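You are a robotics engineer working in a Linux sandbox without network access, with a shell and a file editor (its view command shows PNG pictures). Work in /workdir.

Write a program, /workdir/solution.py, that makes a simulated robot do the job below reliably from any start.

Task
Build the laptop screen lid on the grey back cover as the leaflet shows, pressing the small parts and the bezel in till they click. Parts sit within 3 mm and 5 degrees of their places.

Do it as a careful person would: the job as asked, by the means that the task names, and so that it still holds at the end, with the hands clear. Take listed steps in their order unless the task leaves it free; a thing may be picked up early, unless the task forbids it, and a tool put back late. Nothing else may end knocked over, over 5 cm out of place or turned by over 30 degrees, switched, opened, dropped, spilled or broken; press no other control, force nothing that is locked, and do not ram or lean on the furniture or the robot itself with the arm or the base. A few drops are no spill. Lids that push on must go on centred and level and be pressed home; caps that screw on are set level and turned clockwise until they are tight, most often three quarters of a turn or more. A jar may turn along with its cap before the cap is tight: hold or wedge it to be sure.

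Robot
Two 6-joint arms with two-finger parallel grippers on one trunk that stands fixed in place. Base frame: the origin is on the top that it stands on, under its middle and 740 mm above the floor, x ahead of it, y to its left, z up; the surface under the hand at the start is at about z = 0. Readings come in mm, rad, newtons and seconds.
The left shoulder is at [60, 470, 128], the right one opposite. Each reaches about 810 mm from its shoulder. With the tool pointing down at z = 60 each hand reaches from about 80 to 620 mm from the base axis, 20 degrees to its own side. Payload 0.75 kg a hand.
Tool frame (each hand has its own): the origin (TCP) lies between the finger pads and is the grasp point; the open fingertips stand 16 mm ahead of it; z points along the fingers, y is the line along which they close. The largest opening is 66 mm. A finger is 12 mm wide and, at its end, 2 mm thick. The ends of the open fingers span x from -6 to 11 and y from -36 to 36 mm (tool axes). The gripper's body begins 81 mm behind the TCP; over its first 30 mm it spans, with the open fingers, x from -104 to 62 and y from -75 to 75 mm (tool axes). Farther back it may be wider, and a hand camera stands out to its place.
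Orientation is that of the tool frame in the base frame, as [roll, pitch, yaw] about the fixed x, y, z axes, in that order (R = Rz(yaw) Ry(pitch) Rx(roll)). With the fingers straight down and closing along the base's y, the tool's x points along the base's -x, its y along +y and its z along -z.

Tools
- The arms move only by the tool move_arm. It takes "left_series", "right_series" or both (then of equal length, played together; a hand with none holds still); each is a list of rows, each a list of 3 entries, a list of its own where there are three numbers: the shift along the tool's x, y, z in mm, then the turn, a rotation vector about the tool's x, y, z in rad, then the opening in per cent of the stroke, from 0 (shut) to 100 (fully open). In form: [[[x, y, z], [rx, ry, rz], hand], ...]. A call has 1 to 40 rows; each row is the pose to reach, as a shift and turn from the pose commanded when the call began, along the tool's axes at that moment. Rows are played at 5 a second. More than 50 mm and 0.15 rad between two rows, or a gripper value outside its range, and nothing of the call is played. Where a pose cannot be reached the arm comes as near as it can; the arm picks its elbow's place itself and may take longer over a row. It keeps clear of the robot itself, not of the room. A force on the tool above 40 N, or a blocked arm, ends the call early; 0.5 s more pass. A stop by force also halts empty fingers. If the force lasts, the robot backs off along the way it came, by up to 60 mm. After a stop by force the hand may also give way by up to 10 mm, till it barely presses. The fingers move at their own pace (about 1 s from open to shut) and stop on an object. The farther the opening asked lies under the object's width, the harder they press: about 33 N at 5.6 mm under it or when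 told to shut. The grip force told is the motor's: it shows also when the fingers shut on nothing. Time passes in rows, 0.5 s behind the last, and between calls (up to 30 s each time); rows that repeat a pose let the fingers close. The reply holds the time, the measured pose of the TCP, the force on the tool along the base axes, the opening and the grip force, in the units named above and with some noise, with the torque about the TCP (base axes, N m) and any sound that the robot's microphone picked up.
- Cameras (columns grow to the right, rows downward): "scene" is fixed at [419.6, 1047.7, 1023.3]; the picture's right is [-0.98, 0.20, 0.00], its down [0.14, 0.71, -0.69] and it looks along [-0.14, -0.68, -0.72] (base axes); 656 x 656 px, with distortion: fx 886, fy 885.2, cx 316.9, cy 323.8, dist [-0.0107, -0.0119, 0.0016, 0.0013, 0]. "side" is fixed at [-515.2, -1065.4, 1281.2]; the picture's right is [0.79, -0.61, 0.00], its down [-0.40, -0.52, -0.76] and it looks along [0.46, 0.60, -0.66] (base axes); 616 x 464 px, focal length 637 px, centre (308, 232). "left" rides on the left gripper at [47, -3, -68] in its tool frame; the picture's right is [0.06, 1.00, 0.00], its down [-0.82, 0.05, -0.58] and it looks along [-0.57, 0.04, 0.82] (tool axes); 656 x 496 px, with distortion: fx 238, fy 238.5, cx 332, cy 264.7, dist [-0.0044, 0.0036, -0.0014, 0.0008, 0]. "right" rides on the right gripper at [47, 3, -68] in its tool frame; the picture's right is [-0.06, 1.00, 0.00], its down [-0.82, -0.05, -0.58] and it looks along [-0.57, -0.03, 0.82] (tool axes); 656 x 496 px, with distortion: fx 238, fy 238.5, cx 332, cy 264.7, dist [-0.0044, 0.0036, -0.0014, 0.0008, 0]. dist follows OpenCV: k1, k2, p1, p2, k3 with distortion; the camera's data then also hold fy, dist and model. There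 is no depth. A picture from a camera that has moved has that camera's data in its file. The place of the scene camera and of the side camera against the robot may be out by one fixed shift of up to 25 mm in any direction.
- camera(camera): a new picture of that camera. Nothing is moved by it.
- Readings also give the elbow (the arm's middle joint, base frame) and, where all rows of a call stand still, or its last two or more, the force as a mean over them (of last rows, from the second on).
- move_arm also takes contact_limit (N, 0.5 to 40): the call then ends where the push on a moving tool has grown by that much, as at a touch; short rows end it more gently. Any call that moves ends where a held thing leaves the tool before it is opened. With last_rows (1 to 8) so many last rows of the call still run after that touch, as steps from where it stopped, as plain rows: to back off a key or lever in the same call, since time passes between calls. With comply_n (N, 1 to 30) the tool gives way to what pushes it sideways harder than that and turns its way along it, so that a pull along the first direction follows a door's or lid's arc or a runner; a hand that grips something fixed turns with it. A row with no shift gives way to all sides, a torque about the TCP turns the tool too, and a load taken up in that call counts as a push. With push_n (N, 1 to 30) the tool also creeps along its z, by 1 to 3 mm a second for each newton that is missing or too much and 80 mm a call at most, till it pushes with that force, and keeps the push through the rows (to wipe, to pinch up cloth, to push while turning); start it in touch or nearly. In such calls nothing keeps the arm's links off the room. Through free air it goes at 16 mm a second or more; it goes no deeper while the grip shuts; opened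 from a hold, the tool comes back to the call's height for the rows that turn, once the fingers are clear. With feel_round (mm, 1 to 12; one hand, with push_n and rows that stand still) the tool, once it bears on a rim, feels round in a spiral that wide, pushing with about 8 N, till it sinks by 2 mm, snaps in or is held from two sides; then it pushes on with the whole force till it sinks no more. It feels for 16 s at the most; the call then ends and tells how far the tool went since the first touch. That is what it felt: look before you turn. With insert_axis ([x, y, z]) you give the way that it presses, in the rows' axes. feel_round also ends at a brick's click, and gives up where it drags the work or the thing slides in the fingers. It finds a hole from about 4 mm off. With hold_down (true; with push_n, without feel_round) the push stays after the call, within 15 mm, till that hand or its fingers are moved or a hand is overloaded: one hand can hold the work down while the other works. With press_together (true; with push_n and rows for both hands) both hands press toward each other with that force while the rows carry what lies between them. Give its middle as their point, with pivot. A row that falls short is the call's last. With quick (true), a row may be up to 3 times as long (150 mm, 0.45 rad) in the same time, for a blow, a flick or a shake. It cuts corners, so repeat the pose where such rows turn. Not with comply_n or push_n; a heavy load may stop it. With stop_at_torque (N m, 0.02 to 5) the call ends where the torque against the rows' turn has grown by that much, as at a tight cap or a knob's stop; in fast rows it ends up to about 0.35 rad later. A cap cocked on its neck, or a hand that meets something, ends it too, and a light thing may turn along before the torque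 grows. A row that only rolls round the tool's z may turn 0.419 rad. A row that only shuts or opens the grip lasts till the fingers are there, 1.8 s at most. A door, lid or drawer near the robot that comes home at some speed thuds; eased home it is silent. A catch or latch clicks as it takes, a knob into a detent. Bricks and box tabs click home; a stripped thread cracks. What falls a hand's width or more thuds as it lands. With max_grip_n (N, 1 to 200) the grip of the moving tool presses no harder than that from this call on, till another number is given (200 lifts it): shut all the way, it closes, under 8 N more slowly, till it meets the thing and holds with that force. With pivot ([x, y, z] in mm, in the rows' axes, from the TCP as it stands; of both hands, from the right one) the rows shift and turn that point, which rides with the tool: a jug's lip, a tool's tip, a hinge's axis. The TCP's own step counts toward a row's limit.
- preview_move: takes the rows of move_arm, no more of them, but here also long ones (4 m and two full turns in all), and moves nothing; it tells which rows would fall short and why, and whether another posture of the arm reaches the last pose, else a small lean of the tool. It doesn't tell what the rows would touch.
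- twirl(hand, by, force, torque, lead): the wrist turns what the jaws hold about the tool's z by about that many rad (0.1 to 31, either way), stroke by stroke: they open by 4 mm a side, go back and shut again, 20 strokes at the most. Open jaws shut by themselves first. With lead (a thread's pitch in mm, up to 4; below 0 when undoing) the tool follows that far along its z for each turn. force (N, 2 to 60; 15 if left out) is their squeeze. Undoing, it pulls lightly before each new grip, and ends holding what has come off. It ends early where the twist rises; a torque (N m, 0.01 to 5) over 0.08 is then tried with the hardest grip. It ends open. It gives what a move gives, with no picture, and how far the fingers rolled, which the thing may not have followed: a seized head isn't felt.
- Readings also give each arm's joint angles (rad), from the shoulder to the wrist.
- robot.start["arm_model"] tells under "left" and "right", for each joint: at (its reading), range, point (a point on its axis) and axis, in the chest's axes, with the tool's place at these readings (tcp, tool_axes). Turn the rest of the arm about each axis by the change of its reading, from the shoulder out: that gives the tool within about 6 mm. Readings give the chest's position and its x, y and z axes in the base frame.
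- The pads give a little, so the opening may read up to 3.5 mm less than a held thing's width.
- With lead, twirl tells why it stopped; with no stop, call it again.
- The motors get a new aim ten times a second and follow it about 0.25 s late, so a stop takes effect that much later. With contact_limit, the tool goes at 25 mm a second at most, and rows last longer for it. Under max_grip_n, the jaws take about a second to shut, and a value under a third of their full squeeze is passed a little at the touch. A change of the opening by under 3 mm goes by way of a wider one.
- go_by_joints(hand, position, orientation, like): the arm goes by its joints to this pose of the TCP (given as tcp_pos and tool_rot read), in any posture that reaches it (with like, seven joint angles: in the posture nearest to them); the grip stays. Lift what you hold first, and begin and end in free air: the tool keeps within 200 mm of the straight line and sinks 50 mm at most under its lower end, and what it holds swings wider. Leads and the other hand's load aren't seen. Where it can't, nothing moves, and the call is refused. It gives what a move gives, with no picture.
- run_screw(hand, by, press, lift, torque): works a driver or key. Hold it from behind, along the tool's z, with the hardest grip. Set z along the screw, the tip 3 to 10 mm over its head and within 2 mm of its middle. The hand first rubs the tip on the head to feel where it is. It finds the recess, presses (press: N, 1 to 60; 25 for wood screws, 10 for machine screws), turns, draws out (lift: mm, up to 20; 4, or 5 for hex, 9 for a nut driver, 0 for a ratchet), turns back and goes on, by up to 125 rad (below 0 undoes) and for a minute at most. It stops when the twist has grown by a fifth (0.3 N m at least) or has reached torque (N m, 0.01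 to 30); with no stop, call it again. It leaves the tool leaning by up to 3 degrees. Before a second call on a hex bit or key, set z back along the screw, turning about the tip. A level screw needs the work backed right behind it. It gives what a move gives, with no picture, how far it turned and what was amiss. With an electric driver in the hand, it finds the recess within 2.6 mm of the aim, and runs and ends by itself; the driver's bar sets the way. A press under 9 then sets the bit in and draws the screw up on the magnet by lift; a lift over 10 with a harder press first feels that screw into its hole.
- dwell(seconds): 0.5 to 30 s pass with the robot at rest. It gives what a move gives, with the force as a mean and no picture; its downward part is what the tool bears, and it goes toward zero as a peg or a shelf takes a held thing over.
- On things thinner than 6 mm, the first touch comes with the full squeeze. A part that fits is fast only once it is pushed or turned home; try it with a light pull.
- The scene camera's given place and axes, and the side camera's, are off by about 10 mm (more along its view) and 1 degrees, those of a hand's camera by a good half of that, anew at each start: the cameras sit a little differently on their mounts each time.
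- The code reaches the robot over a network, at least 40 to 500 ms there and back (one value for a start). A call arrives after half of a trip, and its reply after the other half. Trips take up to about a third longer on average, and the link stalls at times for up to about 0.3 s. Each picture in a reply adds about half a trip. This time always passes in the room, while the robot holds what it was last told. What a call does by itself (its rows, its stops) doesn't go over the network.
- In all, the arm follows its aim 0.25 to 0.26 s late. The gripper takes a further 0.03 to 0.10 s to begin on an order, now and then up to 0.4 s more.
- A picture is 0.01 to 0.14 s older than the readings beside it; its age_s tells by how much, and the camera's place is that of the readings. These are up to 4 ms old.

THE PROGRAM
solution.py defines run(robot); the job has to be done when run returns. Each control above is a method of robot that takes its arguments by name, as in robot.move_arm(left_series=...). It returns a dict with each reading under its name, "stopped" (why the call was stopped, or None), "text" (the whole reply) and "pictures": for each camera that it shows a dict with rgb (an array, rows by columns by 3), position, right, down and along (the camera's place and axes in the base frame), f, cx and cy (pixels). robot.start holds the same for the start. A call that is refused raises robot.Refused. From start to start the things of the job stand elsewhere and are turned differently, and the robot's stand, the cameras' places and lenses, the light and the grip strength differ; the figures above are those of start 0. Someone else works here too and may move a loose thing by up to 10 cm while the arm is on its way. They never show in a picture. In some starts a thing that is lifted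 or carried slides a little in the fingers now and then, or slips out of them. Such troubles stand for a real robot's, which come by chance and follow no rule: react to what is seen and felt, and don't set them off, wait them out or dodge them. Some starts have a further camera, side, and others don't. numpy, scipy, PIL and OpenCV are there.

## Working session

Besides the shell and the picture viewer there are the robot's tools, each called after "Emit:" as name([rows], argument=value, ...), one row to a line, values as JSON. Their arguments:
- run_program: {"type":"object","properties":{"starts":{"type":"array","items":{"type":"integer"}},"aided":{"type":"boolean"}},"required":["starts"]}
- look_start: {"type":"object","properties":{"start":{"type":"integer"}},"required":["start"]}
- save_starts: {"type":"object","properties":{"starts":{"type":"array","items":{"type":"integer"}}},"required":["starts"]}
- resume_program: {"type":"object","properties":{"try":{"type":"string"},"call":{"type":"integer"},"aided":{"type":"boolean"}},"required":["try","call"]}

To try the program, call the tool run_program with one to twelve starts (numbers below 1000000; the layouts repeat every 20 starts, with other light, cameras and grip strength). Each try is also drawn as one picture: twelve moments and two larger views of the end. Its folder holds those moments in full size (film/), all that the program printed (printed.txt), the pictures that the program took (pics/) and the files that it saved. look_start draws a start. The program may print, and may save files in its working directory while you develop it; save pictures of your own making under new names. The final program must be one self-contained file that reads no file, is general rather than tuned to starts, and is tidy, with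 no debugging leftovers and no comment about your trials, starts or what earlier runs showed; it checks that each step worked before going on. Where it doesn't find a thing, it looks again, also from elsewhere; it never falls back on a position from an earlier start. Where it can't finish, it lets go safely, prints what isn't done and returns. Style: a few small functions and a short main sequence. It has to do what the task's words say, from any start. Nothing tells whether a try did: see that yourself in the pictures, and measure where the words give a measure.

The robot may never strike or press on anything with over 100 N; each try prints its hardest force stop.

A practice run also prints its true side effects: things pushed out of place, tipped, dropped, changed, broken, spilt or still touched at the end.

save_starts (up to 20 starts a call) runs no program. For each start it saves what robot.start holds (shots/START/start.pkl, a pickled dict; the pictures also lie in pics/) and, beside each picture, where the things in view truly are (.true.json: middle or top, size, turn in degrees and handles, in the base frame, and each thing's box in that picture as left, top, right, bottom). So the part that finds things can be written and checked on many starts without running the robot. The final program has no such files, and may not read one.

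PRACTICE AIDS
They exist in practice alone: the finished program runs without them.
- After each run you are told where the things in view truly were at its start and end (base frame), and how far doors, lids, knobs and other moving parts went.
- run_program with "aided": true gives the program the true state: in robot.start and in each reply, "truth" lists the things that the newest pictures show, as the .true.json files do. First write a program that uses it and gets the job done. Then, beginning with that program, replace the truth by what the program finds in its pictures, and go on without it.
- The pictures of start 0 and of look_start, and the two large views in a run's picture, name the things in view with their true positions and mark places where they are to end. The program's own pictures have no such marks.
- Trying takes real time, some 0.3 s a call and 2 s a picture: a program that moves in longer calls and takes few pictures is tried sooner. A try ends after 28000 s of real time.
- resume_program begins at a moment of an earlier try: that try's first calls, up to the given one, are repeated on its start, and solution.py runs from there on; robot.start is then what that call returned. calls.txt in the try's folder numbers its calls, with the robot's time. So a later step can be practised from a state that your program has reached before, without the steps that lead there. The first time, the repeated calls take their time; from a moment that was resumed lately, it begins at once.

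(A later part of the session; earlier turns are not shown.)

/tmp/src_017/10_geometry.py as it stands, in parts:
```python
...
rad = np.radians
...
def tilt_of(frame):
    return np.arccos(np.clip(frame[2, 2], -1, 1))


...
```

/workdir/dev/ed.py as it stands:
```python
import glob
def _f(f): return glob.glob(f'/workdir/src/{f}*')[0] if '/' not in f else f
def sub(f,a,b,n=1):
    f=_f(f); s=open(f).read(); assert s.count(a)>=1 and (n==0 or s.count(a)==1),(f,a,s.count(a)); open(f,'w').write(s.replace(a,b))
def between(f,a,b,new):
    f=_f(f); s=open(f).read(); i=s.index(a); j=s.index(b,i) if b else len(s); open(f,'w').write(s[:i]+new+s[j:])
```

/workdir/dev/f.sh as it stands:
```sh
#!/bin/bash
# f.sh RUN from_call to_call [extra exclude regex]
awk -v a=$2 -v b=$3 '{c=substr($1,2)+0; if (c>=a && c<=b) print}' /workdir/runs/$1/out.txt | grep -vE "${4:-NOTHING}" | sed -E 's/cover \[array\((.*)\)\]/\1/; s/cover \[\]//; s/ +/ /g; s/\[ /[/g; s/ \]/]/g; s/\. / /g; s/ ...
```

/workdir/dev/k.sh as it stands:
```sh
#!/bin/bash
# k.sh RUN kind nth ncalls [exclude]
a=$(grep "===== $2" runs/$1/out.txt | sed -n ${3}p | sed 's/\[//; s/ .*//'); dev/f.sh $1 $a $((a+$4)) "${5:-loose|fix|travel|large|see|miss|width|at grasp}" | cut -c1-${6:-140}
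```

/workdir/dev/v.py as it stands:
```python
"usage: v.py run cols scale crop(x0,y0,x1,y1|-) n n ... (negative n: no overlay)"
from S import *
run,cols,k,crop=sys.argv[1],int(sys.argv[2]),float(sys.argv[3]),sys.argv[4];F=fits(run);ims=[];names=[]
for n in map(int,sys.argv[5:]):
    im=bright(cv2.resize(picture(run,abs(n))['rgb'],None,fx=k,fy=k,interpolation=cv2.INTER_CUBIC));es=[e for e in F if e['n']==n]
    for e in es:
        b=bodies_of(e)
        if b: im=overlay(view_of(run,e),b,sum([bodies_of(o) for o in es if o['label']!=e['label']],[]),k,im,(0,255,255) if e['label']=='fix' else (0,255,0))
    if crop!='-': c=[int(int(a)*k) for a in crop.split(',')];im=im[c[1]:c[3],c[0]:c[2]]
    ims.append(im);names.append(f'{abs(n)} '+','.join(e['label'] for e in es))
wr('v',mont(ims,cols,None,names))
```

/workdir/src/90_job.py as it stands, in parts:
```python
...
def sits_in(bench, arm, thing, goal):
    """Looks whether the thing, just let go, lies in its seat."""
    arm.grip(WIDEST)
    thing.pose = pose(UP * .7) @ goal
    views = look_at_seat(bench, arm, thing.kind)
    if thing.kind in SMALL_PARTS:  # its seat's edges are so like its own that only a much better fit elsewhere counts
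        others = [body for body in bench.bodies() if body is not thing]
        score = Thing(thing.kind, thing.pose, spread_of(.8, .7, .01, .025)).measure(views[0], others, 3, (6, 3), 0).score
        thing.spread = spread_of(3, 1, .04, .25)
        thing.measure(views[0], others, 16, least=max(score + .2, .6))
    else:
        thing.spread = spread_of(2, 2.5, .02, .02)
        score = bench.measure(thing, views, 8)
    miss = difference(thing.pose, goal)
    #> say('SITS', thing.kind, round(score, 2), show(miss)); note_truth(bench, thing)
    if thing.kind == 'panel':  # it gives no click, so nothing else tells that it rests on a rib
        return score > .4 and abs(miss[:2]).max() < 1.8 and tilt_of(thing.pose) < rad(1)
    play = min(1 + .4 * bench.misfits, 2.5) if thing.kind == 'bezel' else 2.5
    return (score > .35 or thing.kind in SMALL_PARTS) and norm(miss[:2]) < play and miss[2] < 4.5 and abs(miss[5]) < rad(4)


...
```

```bash
cd /workdir && dev/f.sh 024_start93 407 428 "loose|travel|large|at grasp|fix|see|miss|width|side view" | cut -c1-130; grep -h -A1 "SITS panel" runs/02[245]_*/out.txt runs/019*/out.txt | grep -v "^--" | sed -E 's/\[[0-9]+ [0-9]+s\]//; s/ +/ /g; s/est-true.*//; s/\. / /g' | paste - - | awk '{print}' | cut -c1-130 | sort -t']' -k3 | grep -v "34.0\]" ; echo; grep -h "SITS panel" runs/02[245]_*/out.txt runs/019*/out.txt | sed -E 's/.*\[ *(.*)\]/\1/' | awk '{print $3}' | sort -n | tr '\n' ' '
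```

```text
[412] TRUE bezel [0 1 18 0 0 0] tilt 2 [18.0, 33.0] est-true [-0 0.5 -2] [1., 1]
[413] press 0 [-1 0.6 -0.1 -0.3 -0.1 0.4] [-0.7, -2.0, -0.2] 31.3
[413] TOUCH bezel [-1 0.6 -0.1 -0.3 -0.1 0.4]
[414] press 3 [-0.5 1.4 -0.5 -0.3 -0.2 0.3] [-0.7, -2.8, 6.3] 31.3
[420] SITS bezel 0.73 [-0.8 0.4 -1.1 0 0.8 -0.1]
[420] TRUE bezel [0 0 10 0 0 0] tilt 0 [10.0, 21.0] est-true [-0.8 0.4 -2] [1., 0]
[425] poke [-86 0 18.1] 3 [-0.3 1.4 2.3 0.6 -0.3 0] [-1.8, -3.1, 9.9]
[426] TEXT heard: pop, snap
[426] poke [-86 0 18.1] 7 [-0.1 1.1 1.3 0.4 -0.2 0] [-1.4, -2.5, 16.2]
[428] TRUE bezel [1 0 9 0 0 0] tilt 0 [9.0, 18.0] est-true [-1.8 0.4 -1] [1., 0]
[428] ===== cap
[428] == move cap left 1.5 grasp [0 0 4.6 0 0 0] from [491.6 290 0 0 -0 44.9] to [192 47.1 12 0 0 -2.3]
 SITS panel 0.88 [ 0.7 -1.2 2 -0.3 -0.1 0.2]	 TRUE panel [ 4 -1 12 0 0 0.] tilt 1 [12.0, 37.0] 

-0.7 -0.6 -0.6 -0.5 -0.5 -0.4 -0.4 -0.4 -0.3 -0.3 -0.3 -0.2 -0.2 -0.2 -0.1 -0.1 -0.1 -0.1 -0.1 -0.1 -0. -0. 0. 0. 0. 0. 0. 0.1 0.1 0.1 0.1 0.1 0.1 0.1 0.1 0.1 0.2 0.2 0.2 0.2 0.2 0.3 0.5 0.6 2. 
```

Emit:
resume_program(try="024_start93", call=428, aided=true)

```text
start 93: the program ran to its end; ended at 987 s after 99 calls; force stops 0; side effects: none; picture: runs/027_start93/film.png
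truly, at the start (base frame, mm): new display panel middle [326.0, -20.0, 25.0], turned 43.0 degrees; left lid hinge middle [468.0, 50.0, 5.0], turned -180.0 degrees; hinge cap middle [490.0, 319.0, 4.0], turned 136.0 degrees; copper aerial middle [323.0, 175.0, 3.0], turned 149.0 degrees; white wire clip middle [366.0, 244.0, 3.0], turned -83.0 degrees; right lid hinge middle [468.0, -150.0, 5.0], turned 0.0 degrees; hinge cap middle [278.0, -263.0, 4.0], turned -62.0 degrees; copper aerial middle [522.0, -313.0, 3.0], turned 117.0 degrees; white wire clip middle [418.0, -237.0, 3.0], turned -156.0 degrees; green webcam board middle [423.0, 182.0, 3.0], turned -176.0 degrees; pink microphone middle [137.0, -145.0, 3.0], turned -177.0 degrees; gold lid catch middle [338.0, -440.0, 3.0], turned -89.0 degrees; new black bezel middle [327.0, -423.0, 17.0], turned 0.0 degrees; red bumper middle [83.0, 22.0, 4.0], turned 94.0 degrees; red bumper middle [435.0, -279.0, 4.0], turned 168.0 degrees; grey back cover middle [313.0, -50.0, 11.0], turned -90.0 degrees
truly, at the end (base frame, mm): new display panel middle [316.0, -50.0, 23.0], turned -90.0 degrees; left lid hinge middle [259.0, 66.0, 14.0], turned -90.0 degrees; hinge cap middle [203.0, -162.0, 16.0], turned 91.0 degrees; copper aerial middle [404.0, 35.0, 12.0], turned 90.0 degrees; right lid hinge middle [259.0, -166.0, 14.0], turned -89.0 degrees; hinge cap middle [203.0, 62.0, 16.0], turned 90.0 degrees; new black bezel middle [313.0, -50.0, 14.0], turned -90.0 degrees; red bumper middle [435.0, -279.0, 4.0], turned 168.0 degrees; thumb nut middle [338.0, 682.0, 63.0], turned -90.0 degrees; red brace middle [338.0, 750.0, 52.0], turned -90.0 degrees; drive caddy middle [338.0, 750.0, 43.0], turned -90.0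 degrees; blue air duct middle [361.0, 750.0, 27.0], turned -90.0 degrees; open computer case middle [338.0, 750.0, 32.0], turned -90.0 degrees; thumb nut middle [338.0, 818.0, 63.0], turned -90.0 degrees; mini computer leaflet middle [599.0, 750.0, 133.0], turned -90.0 degrees
the cap is not where it was seen
not fitted: bumper, bumper
```

```bash
cd /workdir; grep -E "tug|heard|poke|MENDED|width|=====|PRINT" runs/027_start93/out.txt | cut -c1-160; dev/k.sh 024_start93 panel 1 42 "loose|travel|large|at grasp|fix|miss|width|side view" 130 | tail -22
```

```text
[433 816s] poke [-86.    0.   18.1] 3 [1.  1.  0.8 0.3 0.1 0. ] [-0.3, -0.3, 9.2]
[434 819s] poke [-86.    0.   18.1] 7 [ 0.9  1.   0.7  0.1  0.1 -0. ] [-2.6, -4.1, 16.3]
[435 821s] poke [-86.    0.   18.1] 10 [ 0.8  1.3  0.6  0.1  0.1 -0. ] [-1.0, -2.1, 19.6]
[436 823s] poke [-86.    0.   18.1] 13 [ 0.8  1.3  0.5 -0.1  0.2  0. ] [-2.9, -4.0, 29.7]
[442 838s]   TEXT heard: snap
[442 838s] width 24.8
[445 842s] MENDED ['pop', 'snap', 'snap']
[445 842s] ===== cap
[448 850s] PRINT the cap is not where it was seen
[457 864s] width 29.2
[483 905s]   TEXT heard: snap
[488 911s] ===== cap
[496 928s] width 29.2
[512 961s] width 29.2
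[521 976s]   TEXT heard: snap
[527 987s] PRINT not fitted: bumper, bumper
[333] see panel 333 0.94/172 [0 0 0 -0 0 0] [-13.7 544.2 1.1 0.4 0.1 -150.2]
[335] see panel 335 0.90/112 [-0.3 0.1 -0.1 0.1 0.1 0.1] [-14.1 544.3 1.1 0.3 0 -150.1]
[341] see panel 341 0.77/93 [0.8 0 -2.2 -1.4 -0.8 -0.1] [-14.7 544.6 25.9 1.5 -0.3 -150.4]
[341] TRUE panel [-15 546 22 0 0 -151] tilt 1 [22.0, 50.0] est-true [0.3 -1.4 3.9] 
[346] see panel 345 0.73/88 [-0.4 0.1 -0.1 0 -0.3 -0.1] [2 6 32 1 0.1 0.3]
[346] see panel 346 0.85/314 [-0.7 -1.5 0.3 -0 -0.1 0.1] [1.4 4.5 32.2 0.9 -0 0.4]
[346] TRUE panel [2 4 29 0 0 0] tilt 1 [29.0, 56.0] est-true [-0.6 0.5 3.2] [1., 1]
[355] see panel 354 0.63/76 [-0.5 1.5 0.2 -0.2 -0.2 -0.3] [0.6 -1 17.3 0.1 -0.5 -0.4]
[355] see panel 355 0.86/363 [2.3 1.6 0.3 0.3 0.6 0.6] [2.9 0.7 17.6 0.3 0.2 0.2]
[355] TRUE panel [3 1 16 0 0 0] tilt 0 [16.0, 39.0] est-true [-0.1 -0.3 1.6] [1., 1]
[363] see panel 362 0.72/85 [-1 -1.5 -0.4 -0.1 -0.1 -0.1] [3.2 -3.2 19.9 -0.6 -0.4 0.1]
[363] see panel 363 0.80/344 [0.7 1.8 -0.2 0.2 -0.1 0] [3.9 -1.4 19.7 -0.4 -0.5 0.1]
[363] TRUE panel [5 -1 16 0 0 0] tilt 1 [16.0, 43.0] est-true [-1.1 -0.4 3.7] [1., 1]
[364] press 0 [0.1 -1 1.9 -0 -0.1 0.2] [-0.9, 3.1, 1.9] 1.0
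[364] TOUCH panel [0.1 -1 1.9 -0 -0.1 0.2]
[365] press 3 [0.1 -1.1 1.7 -0 -0.1 0.2] [1.2, 0.4, 10.3] 1.0
[371] see panel 370 0.93/215 [0.5 -2.4 0.9 -0.3 -0.3 0.3] [3.6 -2.4 13.6 -0.3 -0.3 0.3]
[371] see panel 371 0.82/359 [0.2 1.3 0.3 -0 0.2 -0.1] [3.7 -1.1 14 -0.3 -0.1 0.2]
[371] SITS panel 0.88 [0.7 -1.2 2 -0.3 -0.1 0.2]
[371] TRUE panel [4 -1 12 0 0 0] tilt 1 [12.0, 37.0] est-true [-0.3 -0.1 2] [1., 1]
[371] ===== bezel
[371] == move bezel right 0.4 grasp [-86 0.5 6.7 0 10 -90] from [297.8 -443.5 10.6 -0.1 -0.2 88.1] to [298.1 -69.3 9.1 0 0 -2.3]
```

```bash
cd /workdir && python3 - <<'E'
import sys;sys.path.insert(0,'dev')
from ed import *
sub('90',"return score > .4 and abs(miss[:2]).max() < 1.8 and tilt_of(thing.pose) < rad(1)","return score > .4 and abs(miss[:2]).max() < 1.8 and miss[2] < 1 + .3 * bench.misfits and tilt_of(thing.pose) < rad(1)")
E
dev/k.sh 025_start109 panel 1 75 "loose|travel|large|at grasp|fix|width|side view|see" 130 | tail -32
```

```text
[308] SITS clip 0.85 [0 0 0.7 0 0 0]
[308] TRUE clip [-88 56 9 0 0 180] tilt 0 [9.0, 16.0] est-true [-0.6 -1 0.7] [1., 1]
[308] ===== panel
[308] == move panel left 1.1 grasp [4 85.3 8.4 0 20 180] from [255.7 327 14.3 -4.2 -1.7 81.7] to [369 -1 12 0 0 -2.8]
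[319] TRUE panel [-129 320 28 0 0 85] tilt 3 [28.0, 63.0] est-true [1.2 -0.1 7.9] [1., 1]
[323] TRUE panel [2 1 11 0 0 0] tilt 18 [11.0, 81.0] est-true [0.4 -0.7 26.8] [1., 1]
[328] TRUE panel [2 0 11 0 0 1] tilt 5 [11.0, 47.0] est-true [-1.5 -0.1 6.6] [1., 0]
[328] miss [2.5 -0 -3.1 -0.5 -1.2 -0.4]
[336] TRUE panel [5 1 13 0 0 1] tilt 3 [13.0, 47.0] est-true [-2 -0 5.5] [1., 0]
[336] miss [-0 -1 -4 0.3 0.8 -0.3]
[340] TRUE panel [5 -1 15 0 0 1] tilt 3 [15.0, 47.0] est-true [-4.4 -0.6 5.3] [1., 0]
[340] miss [2.5 1.5 -5.8 0.3 1.6 1.6]
[344] TRUE panel [8 0 14 0 0 3] tilt 4 [14.0, 49.0] est-true [-1.8 -0.1 5.2] [1., 0]
[344] miss [-3.2 0.3 -4.7 0.7 0.3 -1.3]
[348] TRUE panel [6 -1 14 0 0 1] tilt 4 [14.0, 49.0] est-true [-0.7 0.1 6.9] [1., 0]
[348] miss [-2.2 1 -6.4 -0.4 -1.6 -0.4]
[355] TRUE panel [4 -1 13 0 0 1] tilt 3 [13.0, 47.0] est-true [-1 0.3 7] [1., 1]
[355] miss [0 0.7 -5.5 0.5 -1.8 -1]
[355] PRINT the panel could not be lined up
[359] press 0 [-1.9 3.1 -1.1 1.5 0.7 -0] [-0.5, 2.1, 6.4] 1.2
[360] press 2 [-1.9 3.2 -1.4 1.7 0.8 0] [-1.1, 1.7, 12.9] 1.2
[369] == move panel left 2.8 grasp [4 85.3 8.4 0 20 180] from [254.2 325 10.5 -4.2 -0.4 80.4] to [369 -1 12 0 0 -2.8]
[377] TRUE panel [-129 319 29 0 0 83] tilt 3 [29.0, 64.0] est-true [0.9 0.2 6.9] [1., 1]
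[381] TRUE panel [4 1 11 0 0 0] tilt 18 [11.0, 82.0] est-true [1.5 -0.9 26.5] [1., 1]
```

```bash
cd /workdir && dev/f.sh 025_start109 319 324 "fix" | cut -c1-150;  dev/f.sh 025_start109 377 419 "fix|see" | cut -c1-150; python3 dev/v.py 025_start109 2 1 - 319 322 323 381; grep -h "TRUE panel" runs/0{18,19,22,24,25}_*/out.txt | sed -E 's/.*tilt ([0-9]+).*/\1/' | sort -n | uniq -c | tr '\n' ';'; grep -H "== move panel" runs/0{18,19,22,24,25}_*/out.txt | sed -E 's/runs.0//; s/.out.txt.*move panel//; s/from.*//; s/ +/ /g' | grep -vE "7\. 0\. 0\." | cut -c1-80
```

```text
[319] see panel 319 0.72/110 [-0.1 0.4 -1.7 0.2 1.2 0.2] [-127.8 319.9 35.9 -2.6 -0.6 84.7]
[319] TRUE panel [-129 320 28 0 0 85] tilt 3 [28.0, 63.0] est-true [1.2 -0.1 7.9] [1., 1]
[319] travel left [376.4 83.9 45.7 1.3 19.7 177.6] [14 20]
[320] side view 90 15 True 63
[320] travel right [359.6 -162.7 73.1 0 15 -92.8] [63]
[323] see panel 322 0.28/44 [0.7 0 0.4 -0 -1 -0.5] [2.2 0.2 36 0 -0 -0.1]
[323] see panel 323 0.54/195 [0.2 0.2 1.8 -0.8 0.3 -1.6] [2.4 0.3 37.8 -0.8 0.2 -1.6]
[323] see panel 322 0.26/41 [0.4 0.1 0.4 -0.1 -1.5 -0.8] [2.2 0.2 36 0 -0 -0.1]
[323] see panel 323 0.69/244 [-1.9 -0.2 3.9 -0.4 14 0.2] [0.3 -0.1 39.9 -1.1 13.9 0]
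[323] TRUE panel [2 1 11 0 0 0] tilt 18 [11.0, 81.0] est-true [0.4 -0.7 26.8] [1., 1]
[377] TRUE panel [-129 319 29 0 0 83] tilt 3 [29.0, 64.0] est-true [0.9 0.2 6.9] [1., 1]
[377] travel left [377.4 83.9 45.3 1.3 20.4 177.6] [14 20]
[378] side view 90 15 True 63
[378] travel right [359.6 -162.7 73.1 0 15 -92.8] [63]
[381] TRUE panel [4 1 11 0 0 0] tilt 18 [11.0, 82.0] est-true [1.5 -0.9 26.5] [1., 1]
[390] TRUE panel [2 0 11 0 0 1] tilt 4 [11.0, 45.0] est-true [0.3 -0.7 7] [1., 1]
[390] miss [0.7 0.6 -3.5 -0.6 -2.4 -0.2]
[397] TRUE panel [4 -1 15 0 0 1] tilt 1 [15.0, 44.0] est-true [-1 0.1 4.6] [1., 1]
[397] miss [0 0.9 -5.1 0.5 -0.5 -1.3]
[405] TRUE panel [4 1 16 0 0 0] tilt 1 [16.0, 41.0] est-true [-0.5 -0.5 2.6] [1., 1]
[405] miss [-0.5 -0.5 -4.1 0.3 0.3 -0.3]
[411] TRUE panel [4 -1 17 0 0 0] tilt 1 [17.0, 43.0] est-true [-0.9 0.1 2.9] [1., 1]
[411] miss [-0.1 0.9 -5.4 0.5 0.5 0]
[412] press 0 [-0.8 -0.5 1.8 -0.2 -0.1 -0.2] [-0.4, 1.7, 1.1] 1.2
[412] TOUCH panel [-0.8 -0.5 1.8 -0.2 -0.1 -0.2]
[413] press 3 [-0.8 -0.5 1.5 -0.1 -0.1 -0.2] [-2.0, 1.7, 7.4] 1.2
[419] SITS panel 0.82 [-0.4 0.1 -0.1 0.2 -0.3 0.1]
[419] TRUE panel [3 0 12 0 0 0] tilt 0 [12.0, 34.0] est-true [-0.4 0.1 -0.1] [0., 1]
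[419] ===== bezel
[419] == move bezel right 0.6 grasp [-86 0.5 6.7 0 10 -90] from [325.1 -388.3 8.6 0.2 -1.2 88.2] to [366 -0.8 9.1 0 0 -2.8]
[419] travel left [275 470 200 0 0 -91.7] [31]
    110 0;    134 1;     31 2;     17 3;     13 4;     12 5;     11 6;      2 7;      2 18;      1 19;      1 20;18_start14 left 0.3 grasp [ 3.5 85.3 7.7 0. 10. 180. ] 
19_start63 left 0.9 grasp [ 3.5 85.3 7.7 0. 10. 180. ] 
19_start69 left 1.2 grasp [ 4. 85.3 8.4 0. 20. 180. ] 
19_start75 left 0.5 grasp [ 3.5 85.3 7.7 0. 10. 180. ] 
22_start81 left 1.3 grasp [ 3.5 85.3 7.7 0. 10. 180. ] 
22_start81 left 4.0 grasp [ 2.5 85.3 7.7 0. 10. 0. ] 
22_start81 left 4.1 grasp [ 3.5 85.3 7.7 0. 10. 180. ] 
22_start81 left 8.5 grasp [ 4. 85.3 8.4 0. 20. 180. ] 
22_start83 left 1.1 grasp [ 3.5 85.3 7.7 0. -10. 0. ] 
22_start83 left 0.4 grasp [ 3.5 85.3 7.7 0. 10. 180. ] 
22_start94 left 0.4 grasp [ 3.5 85.3 7.7 0. 10. 180. ] 
24_start117 left 4.2 grasp [ 3.5 85.3 7.7 0. 10. 180. ] 
24_start89 left 1.2 grasp [ 4. 85.3 8.4 0. 20. 180. ] 
25_start109 left 1.1 grasp [ 4. 85.3 8.4 0. 20. 180. ] 
25_start109 left 2.8 grasp [ 4. 85.3 8.4 0. 20. 180. ] 
25_start115 left 0.5 grasp [ 3.5 85.3 7.7 0. 10. 180. ] 
25_start137 left 0.2 grasp [ 3.5 -85.3 7.7 0. 10. 180. ] 
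```

View /workdir/view/v.png

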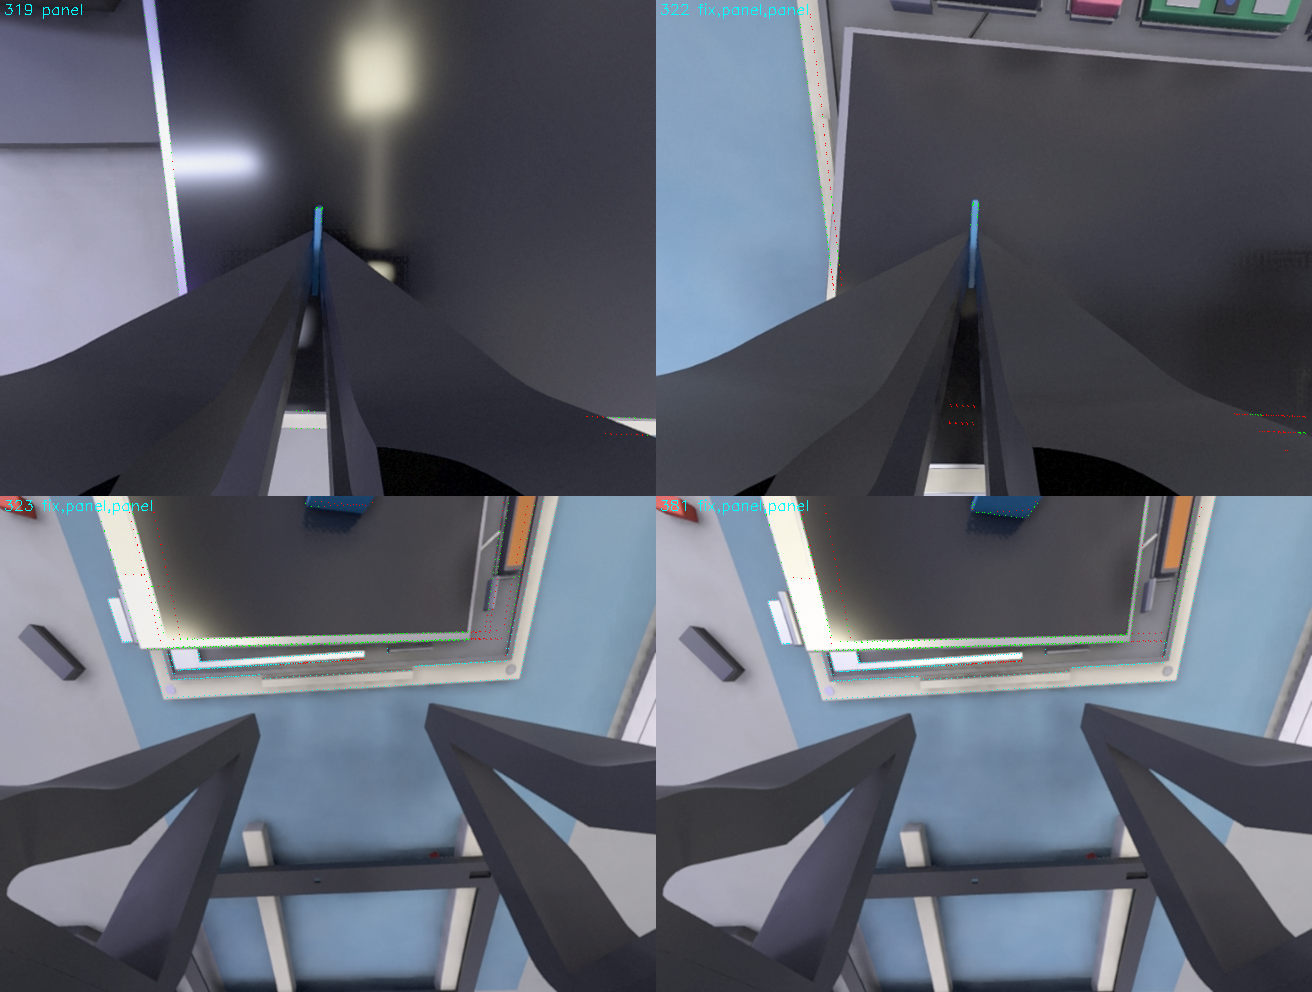

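```bash
cd /workdir && ls && wc -l src/*.py && cat dev/build.sh
```

```text
dev
pics
runs
shots
solution.py
src
start0
view
    16 src/00_head.py
    70 src/10_geometry.py
    45 src/25_view.py
   210 src/30_fit.py
    99 src/35_things.py
   105 src/40_kinematics.py
    49 src/42_room.py
   206 src/45_arm.py
   165 src/50_search.py
   189 src/60_bench.py
   129 src/65_survey.py
   104 src/70_plan.py
   294 src/80_handling.py
   272 src/90_job.py
  1953 total
#!/bin/bash
# build.sh            -> final solution.py (debug lines '#> ' stripped)
# build.sh dev [more] -> debug lines on, dev/debug.py and more files appended
cd /workdir; python3 - "$@" <<'PY'
import sys,glob,re
dev=sys.argv[1:2]==['dev']
parts=[open(f).read().strip('\n') for f in sorted(glob.glob('src/*.py'))+(['dev/debug.py']+sys.argv[2:])*dev]
s='\n\n\n'.join(parts)+'\n'
s=s.replace('#> ','') if dev else re.sub(r'(?m)^ *#> .*\n','',s)
compile(s,'solution.py','exec');open('solution.py','w').write(s);print(s.count('\n'),'lines')
PY
```

```bash
cd /workdir && cat src/70_plan.py
```

```text
# ---------------------------------------------------------------- planning a move

Move = collections.namedtuple('Move', 'cost arm thing grasp width opening origin goal')
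HOVER = 40.  # how high over a thing the hand stops to look at it
ROOMS = ((6, 0), (4, 1.5))  # how far each finger may stand off a thing before it grips, and the cost of that


def level_grasps(kind):
    """The ways to hold a thing: the tips' pose in its frame, its width there and a cost."""
    if 'hinge' in kind:
        return [(flat(-20.5, 0, 2.5, np.pi), 26, 0), (flat(-20.5, 0, 2.5), 26, 1)]
    if kind == 'panel':
        return [(flat(3, s * 85.3, 7, yaw), 2, 0) for s in BOTH for yaw in (0, np.pi)]
    if kind == 'bezel':
        return [(flat(-86, 0, 6, s * np.pi / 2), 33, 0) for s in BOTH]
    length, width, height, _ = SMALL_PARTS[kind]
    height -= 4.2 if kind == 'bumper' else 3.4
    by_the_ends = [(flat(0, 0, height, yaw), length, 1.5 if kind == 'cap' else 3) for yaw in (0, np.pi)]
    return by_the_ends + [(flat(0, 0, height, s * np.pi / 2), width, 0) for s in BOTH if kind != 'cap']


def grasps(kind):
    """The level grasps, and the same with the hand leaning, which reaches farther."""
    for (grasp, width, cost), lean in itertools.product(level_grasps(kind), (0, 10, -10, 20, -20, 30, -30, 38)):
        leaning = grasp @ pose((-3 * rad(lean), 0, 4 * abs(np.sin(rad(lean)))), rot_y(rad(lean)))
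        yield leaning, width, cost + (lean / (22 if lean > 0 else 15)) ** 2


def reach_cost(arm, tips):
    if tilt_of(tips) > rad(45) or not all(arm.reaches(pose(UP * height) @ tips, .05) for height in (0, HOVER)):
        return np.inf
    joints = arm.joints_for(tips)
    return 6 * max(LOWEST[2] + .5 - joints[2], 0) + 3 * max(abs(joints[5]) - 2.6, 0)


def crowding_cost(bench, arm, tips, opening, things):
    """A cost that grows as the fingers and the hand come near the things and the robot's own mast and feet."""
    fingers, hand = carry_balls(tips, finger_balls(round(opening))), carry_balls(tips, HAND_BALLS)
    pillars = bench.pillars()
    near = min(gap_to_bodies(fingers, things), gap_to_balls(fingers, pillars) - 4)
    far = min(gap_to_bodies(hand, set(things + bench.built)), gap_to_balls(hand, pillars),
              gap_to_balls(hand, base_balls(arm.shoulder)) / 3,
              gap_to_balls(link_balls(arm.shoulder, arm.joints_for(tips)), MAST_BALLS))
    return (max(6 - near, 0) / 2) ** 2 + (max(20 - far, 0) / 6) ** 2


def hovers_over(arm, tips):
    return norm(difference(pose(UP * HOVER) @ tips, arm.tips()) * [1, 1, 1, 50, 50, 50]) < 22


def plan_move(bench, thing, goals, hovering=None):
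    """The cheapest way to take the thing to one of the (pose, cost) goals, or None. An arm that hovers there keeps the job."""
    best = Move(40, *[None] * 7)
    for arm, (grasp, width, cost) in itertools.product([hovering] if hovering else bench.arms, grasps(thing.kind)):
        cost += reach_cost(arm, thing.pose @ grasp) + (arm is hovering and not hovers_over(arm, thing.pose @ grasp))
        for move in bench.failed:
            likeness = move.grasp[:3, 1] @ grasp[:3, 1]
            cost += 1.5 * (move.arm is arm and likeness > .9) + 1.2 * (abs(likeness) > .9 and thing.kind in SMALL_PARTS)
        if cost >= best.cost:
            continue
        cost, opening = min((cost + extra + crowding_cost(bench, arm, thing.pose @ grasp, width + 2 * room, bench.things(thing)),
                             width + 2 * room) for room, extra in ROOMS)
        for goal, goal_cost in goals:
            if cost + goal_cost < best.cost and cost + goal_cost + reach_cost(arm, goal @ grasp) < best.cost:
                total = cost + goal_cost + reach_cost(arm, goal @ grasp)
                total += crowding_cost(bench, arm, goal @ grasp, width, bench.scenery)
                best = min(best, Move(total, arm, thing, grasp, width, opening, thing.pose, goal), key=lambda move: move.cost)
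    return best if best.arm else None


def thing_on_top(bench, thing, move):
    """The loose panel or bezel, if it lies over the thing or leaves the fingers no room."""
    for large in bench.sightings(*LARGE):
        if large is not thing and (thing.kind not in LARGE or large.place[2] > thing.place[2]):
            if large.gaps(thing.points(100)).min() < 2:
                return large
            if move and thing.kind not in LARGE:
                if gap_to_bodies(carry_balls(thing.pose @ move.grasp, finger_balls(move.opening)), [large]) < 2:
                    return large
    return None


def spots_aside(bench, thing, centre, span, keep_off):
    """(pose, cost) goals round the centre where the thing keeps off the others and off the (points, weight) given."""
    pillars = bench.pillars()
    feet = [carry(flat(x, y, 0, angle), (radius, 0, 0)) for x, y, z, radius in pillars[pillars[:, 2] < 1]
            for angle in np.arange(0, 6.2, 1.05) if norm((x, y) - centre[:2]) < 400]
    lid = carry(bench.nest.pose, np.mgrid[-128:113:8j, -155:155:12j, 0:1].reshape(3, -1).T)
    groups = keep_off + [(np.vstack([lid] + feet + [other.points(100) for other in bench.scenery]), 30)]
    groups += [(other.points(60 if other.kind in LARGE else 12), 10 if other.kind in LARGE else 2)
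               for other in bench.loose if other is not thing and not ('bar' in other.kind and thing.kind == 'bezel')]
    near = 1.5 * span + norm(thing.shape.size) / 2 + 30
    groups = [(points[norm((points - centre)[:, :2], axis=1) < near], weight) for points, weight in groups]
    points, weights = zip(*[group for group in groups if len(group[0])])
    starts, points = np.cumsum([0] + [len(group) for group in points[:-1]]), np.vstack(points)
    spots = []
    for yaw in yaw_of(bench.nest.pose) + rad(np.arange(0, 360, 30)):
        turned = []
        for shift in itertools.product(np.linspace(-span, span, 19), repeat=2):
            spot = Thing(thing.kind, flat(*(centre[:2] + shift), centre[2], yaw))
            crowding = np.maximum(1 - np.minimum.reduceat(spot.gaps(points), starts) / 28, 0) ** 2
            turned.append((spot.pose, crowding @ weights + norm(shift) / 150 + abs(wrap(yaw - yaw_of(thing.pose))) / 3))
        spots += sorted(turned, key=lambda spot: spot[1])[:4]
    return spots
```

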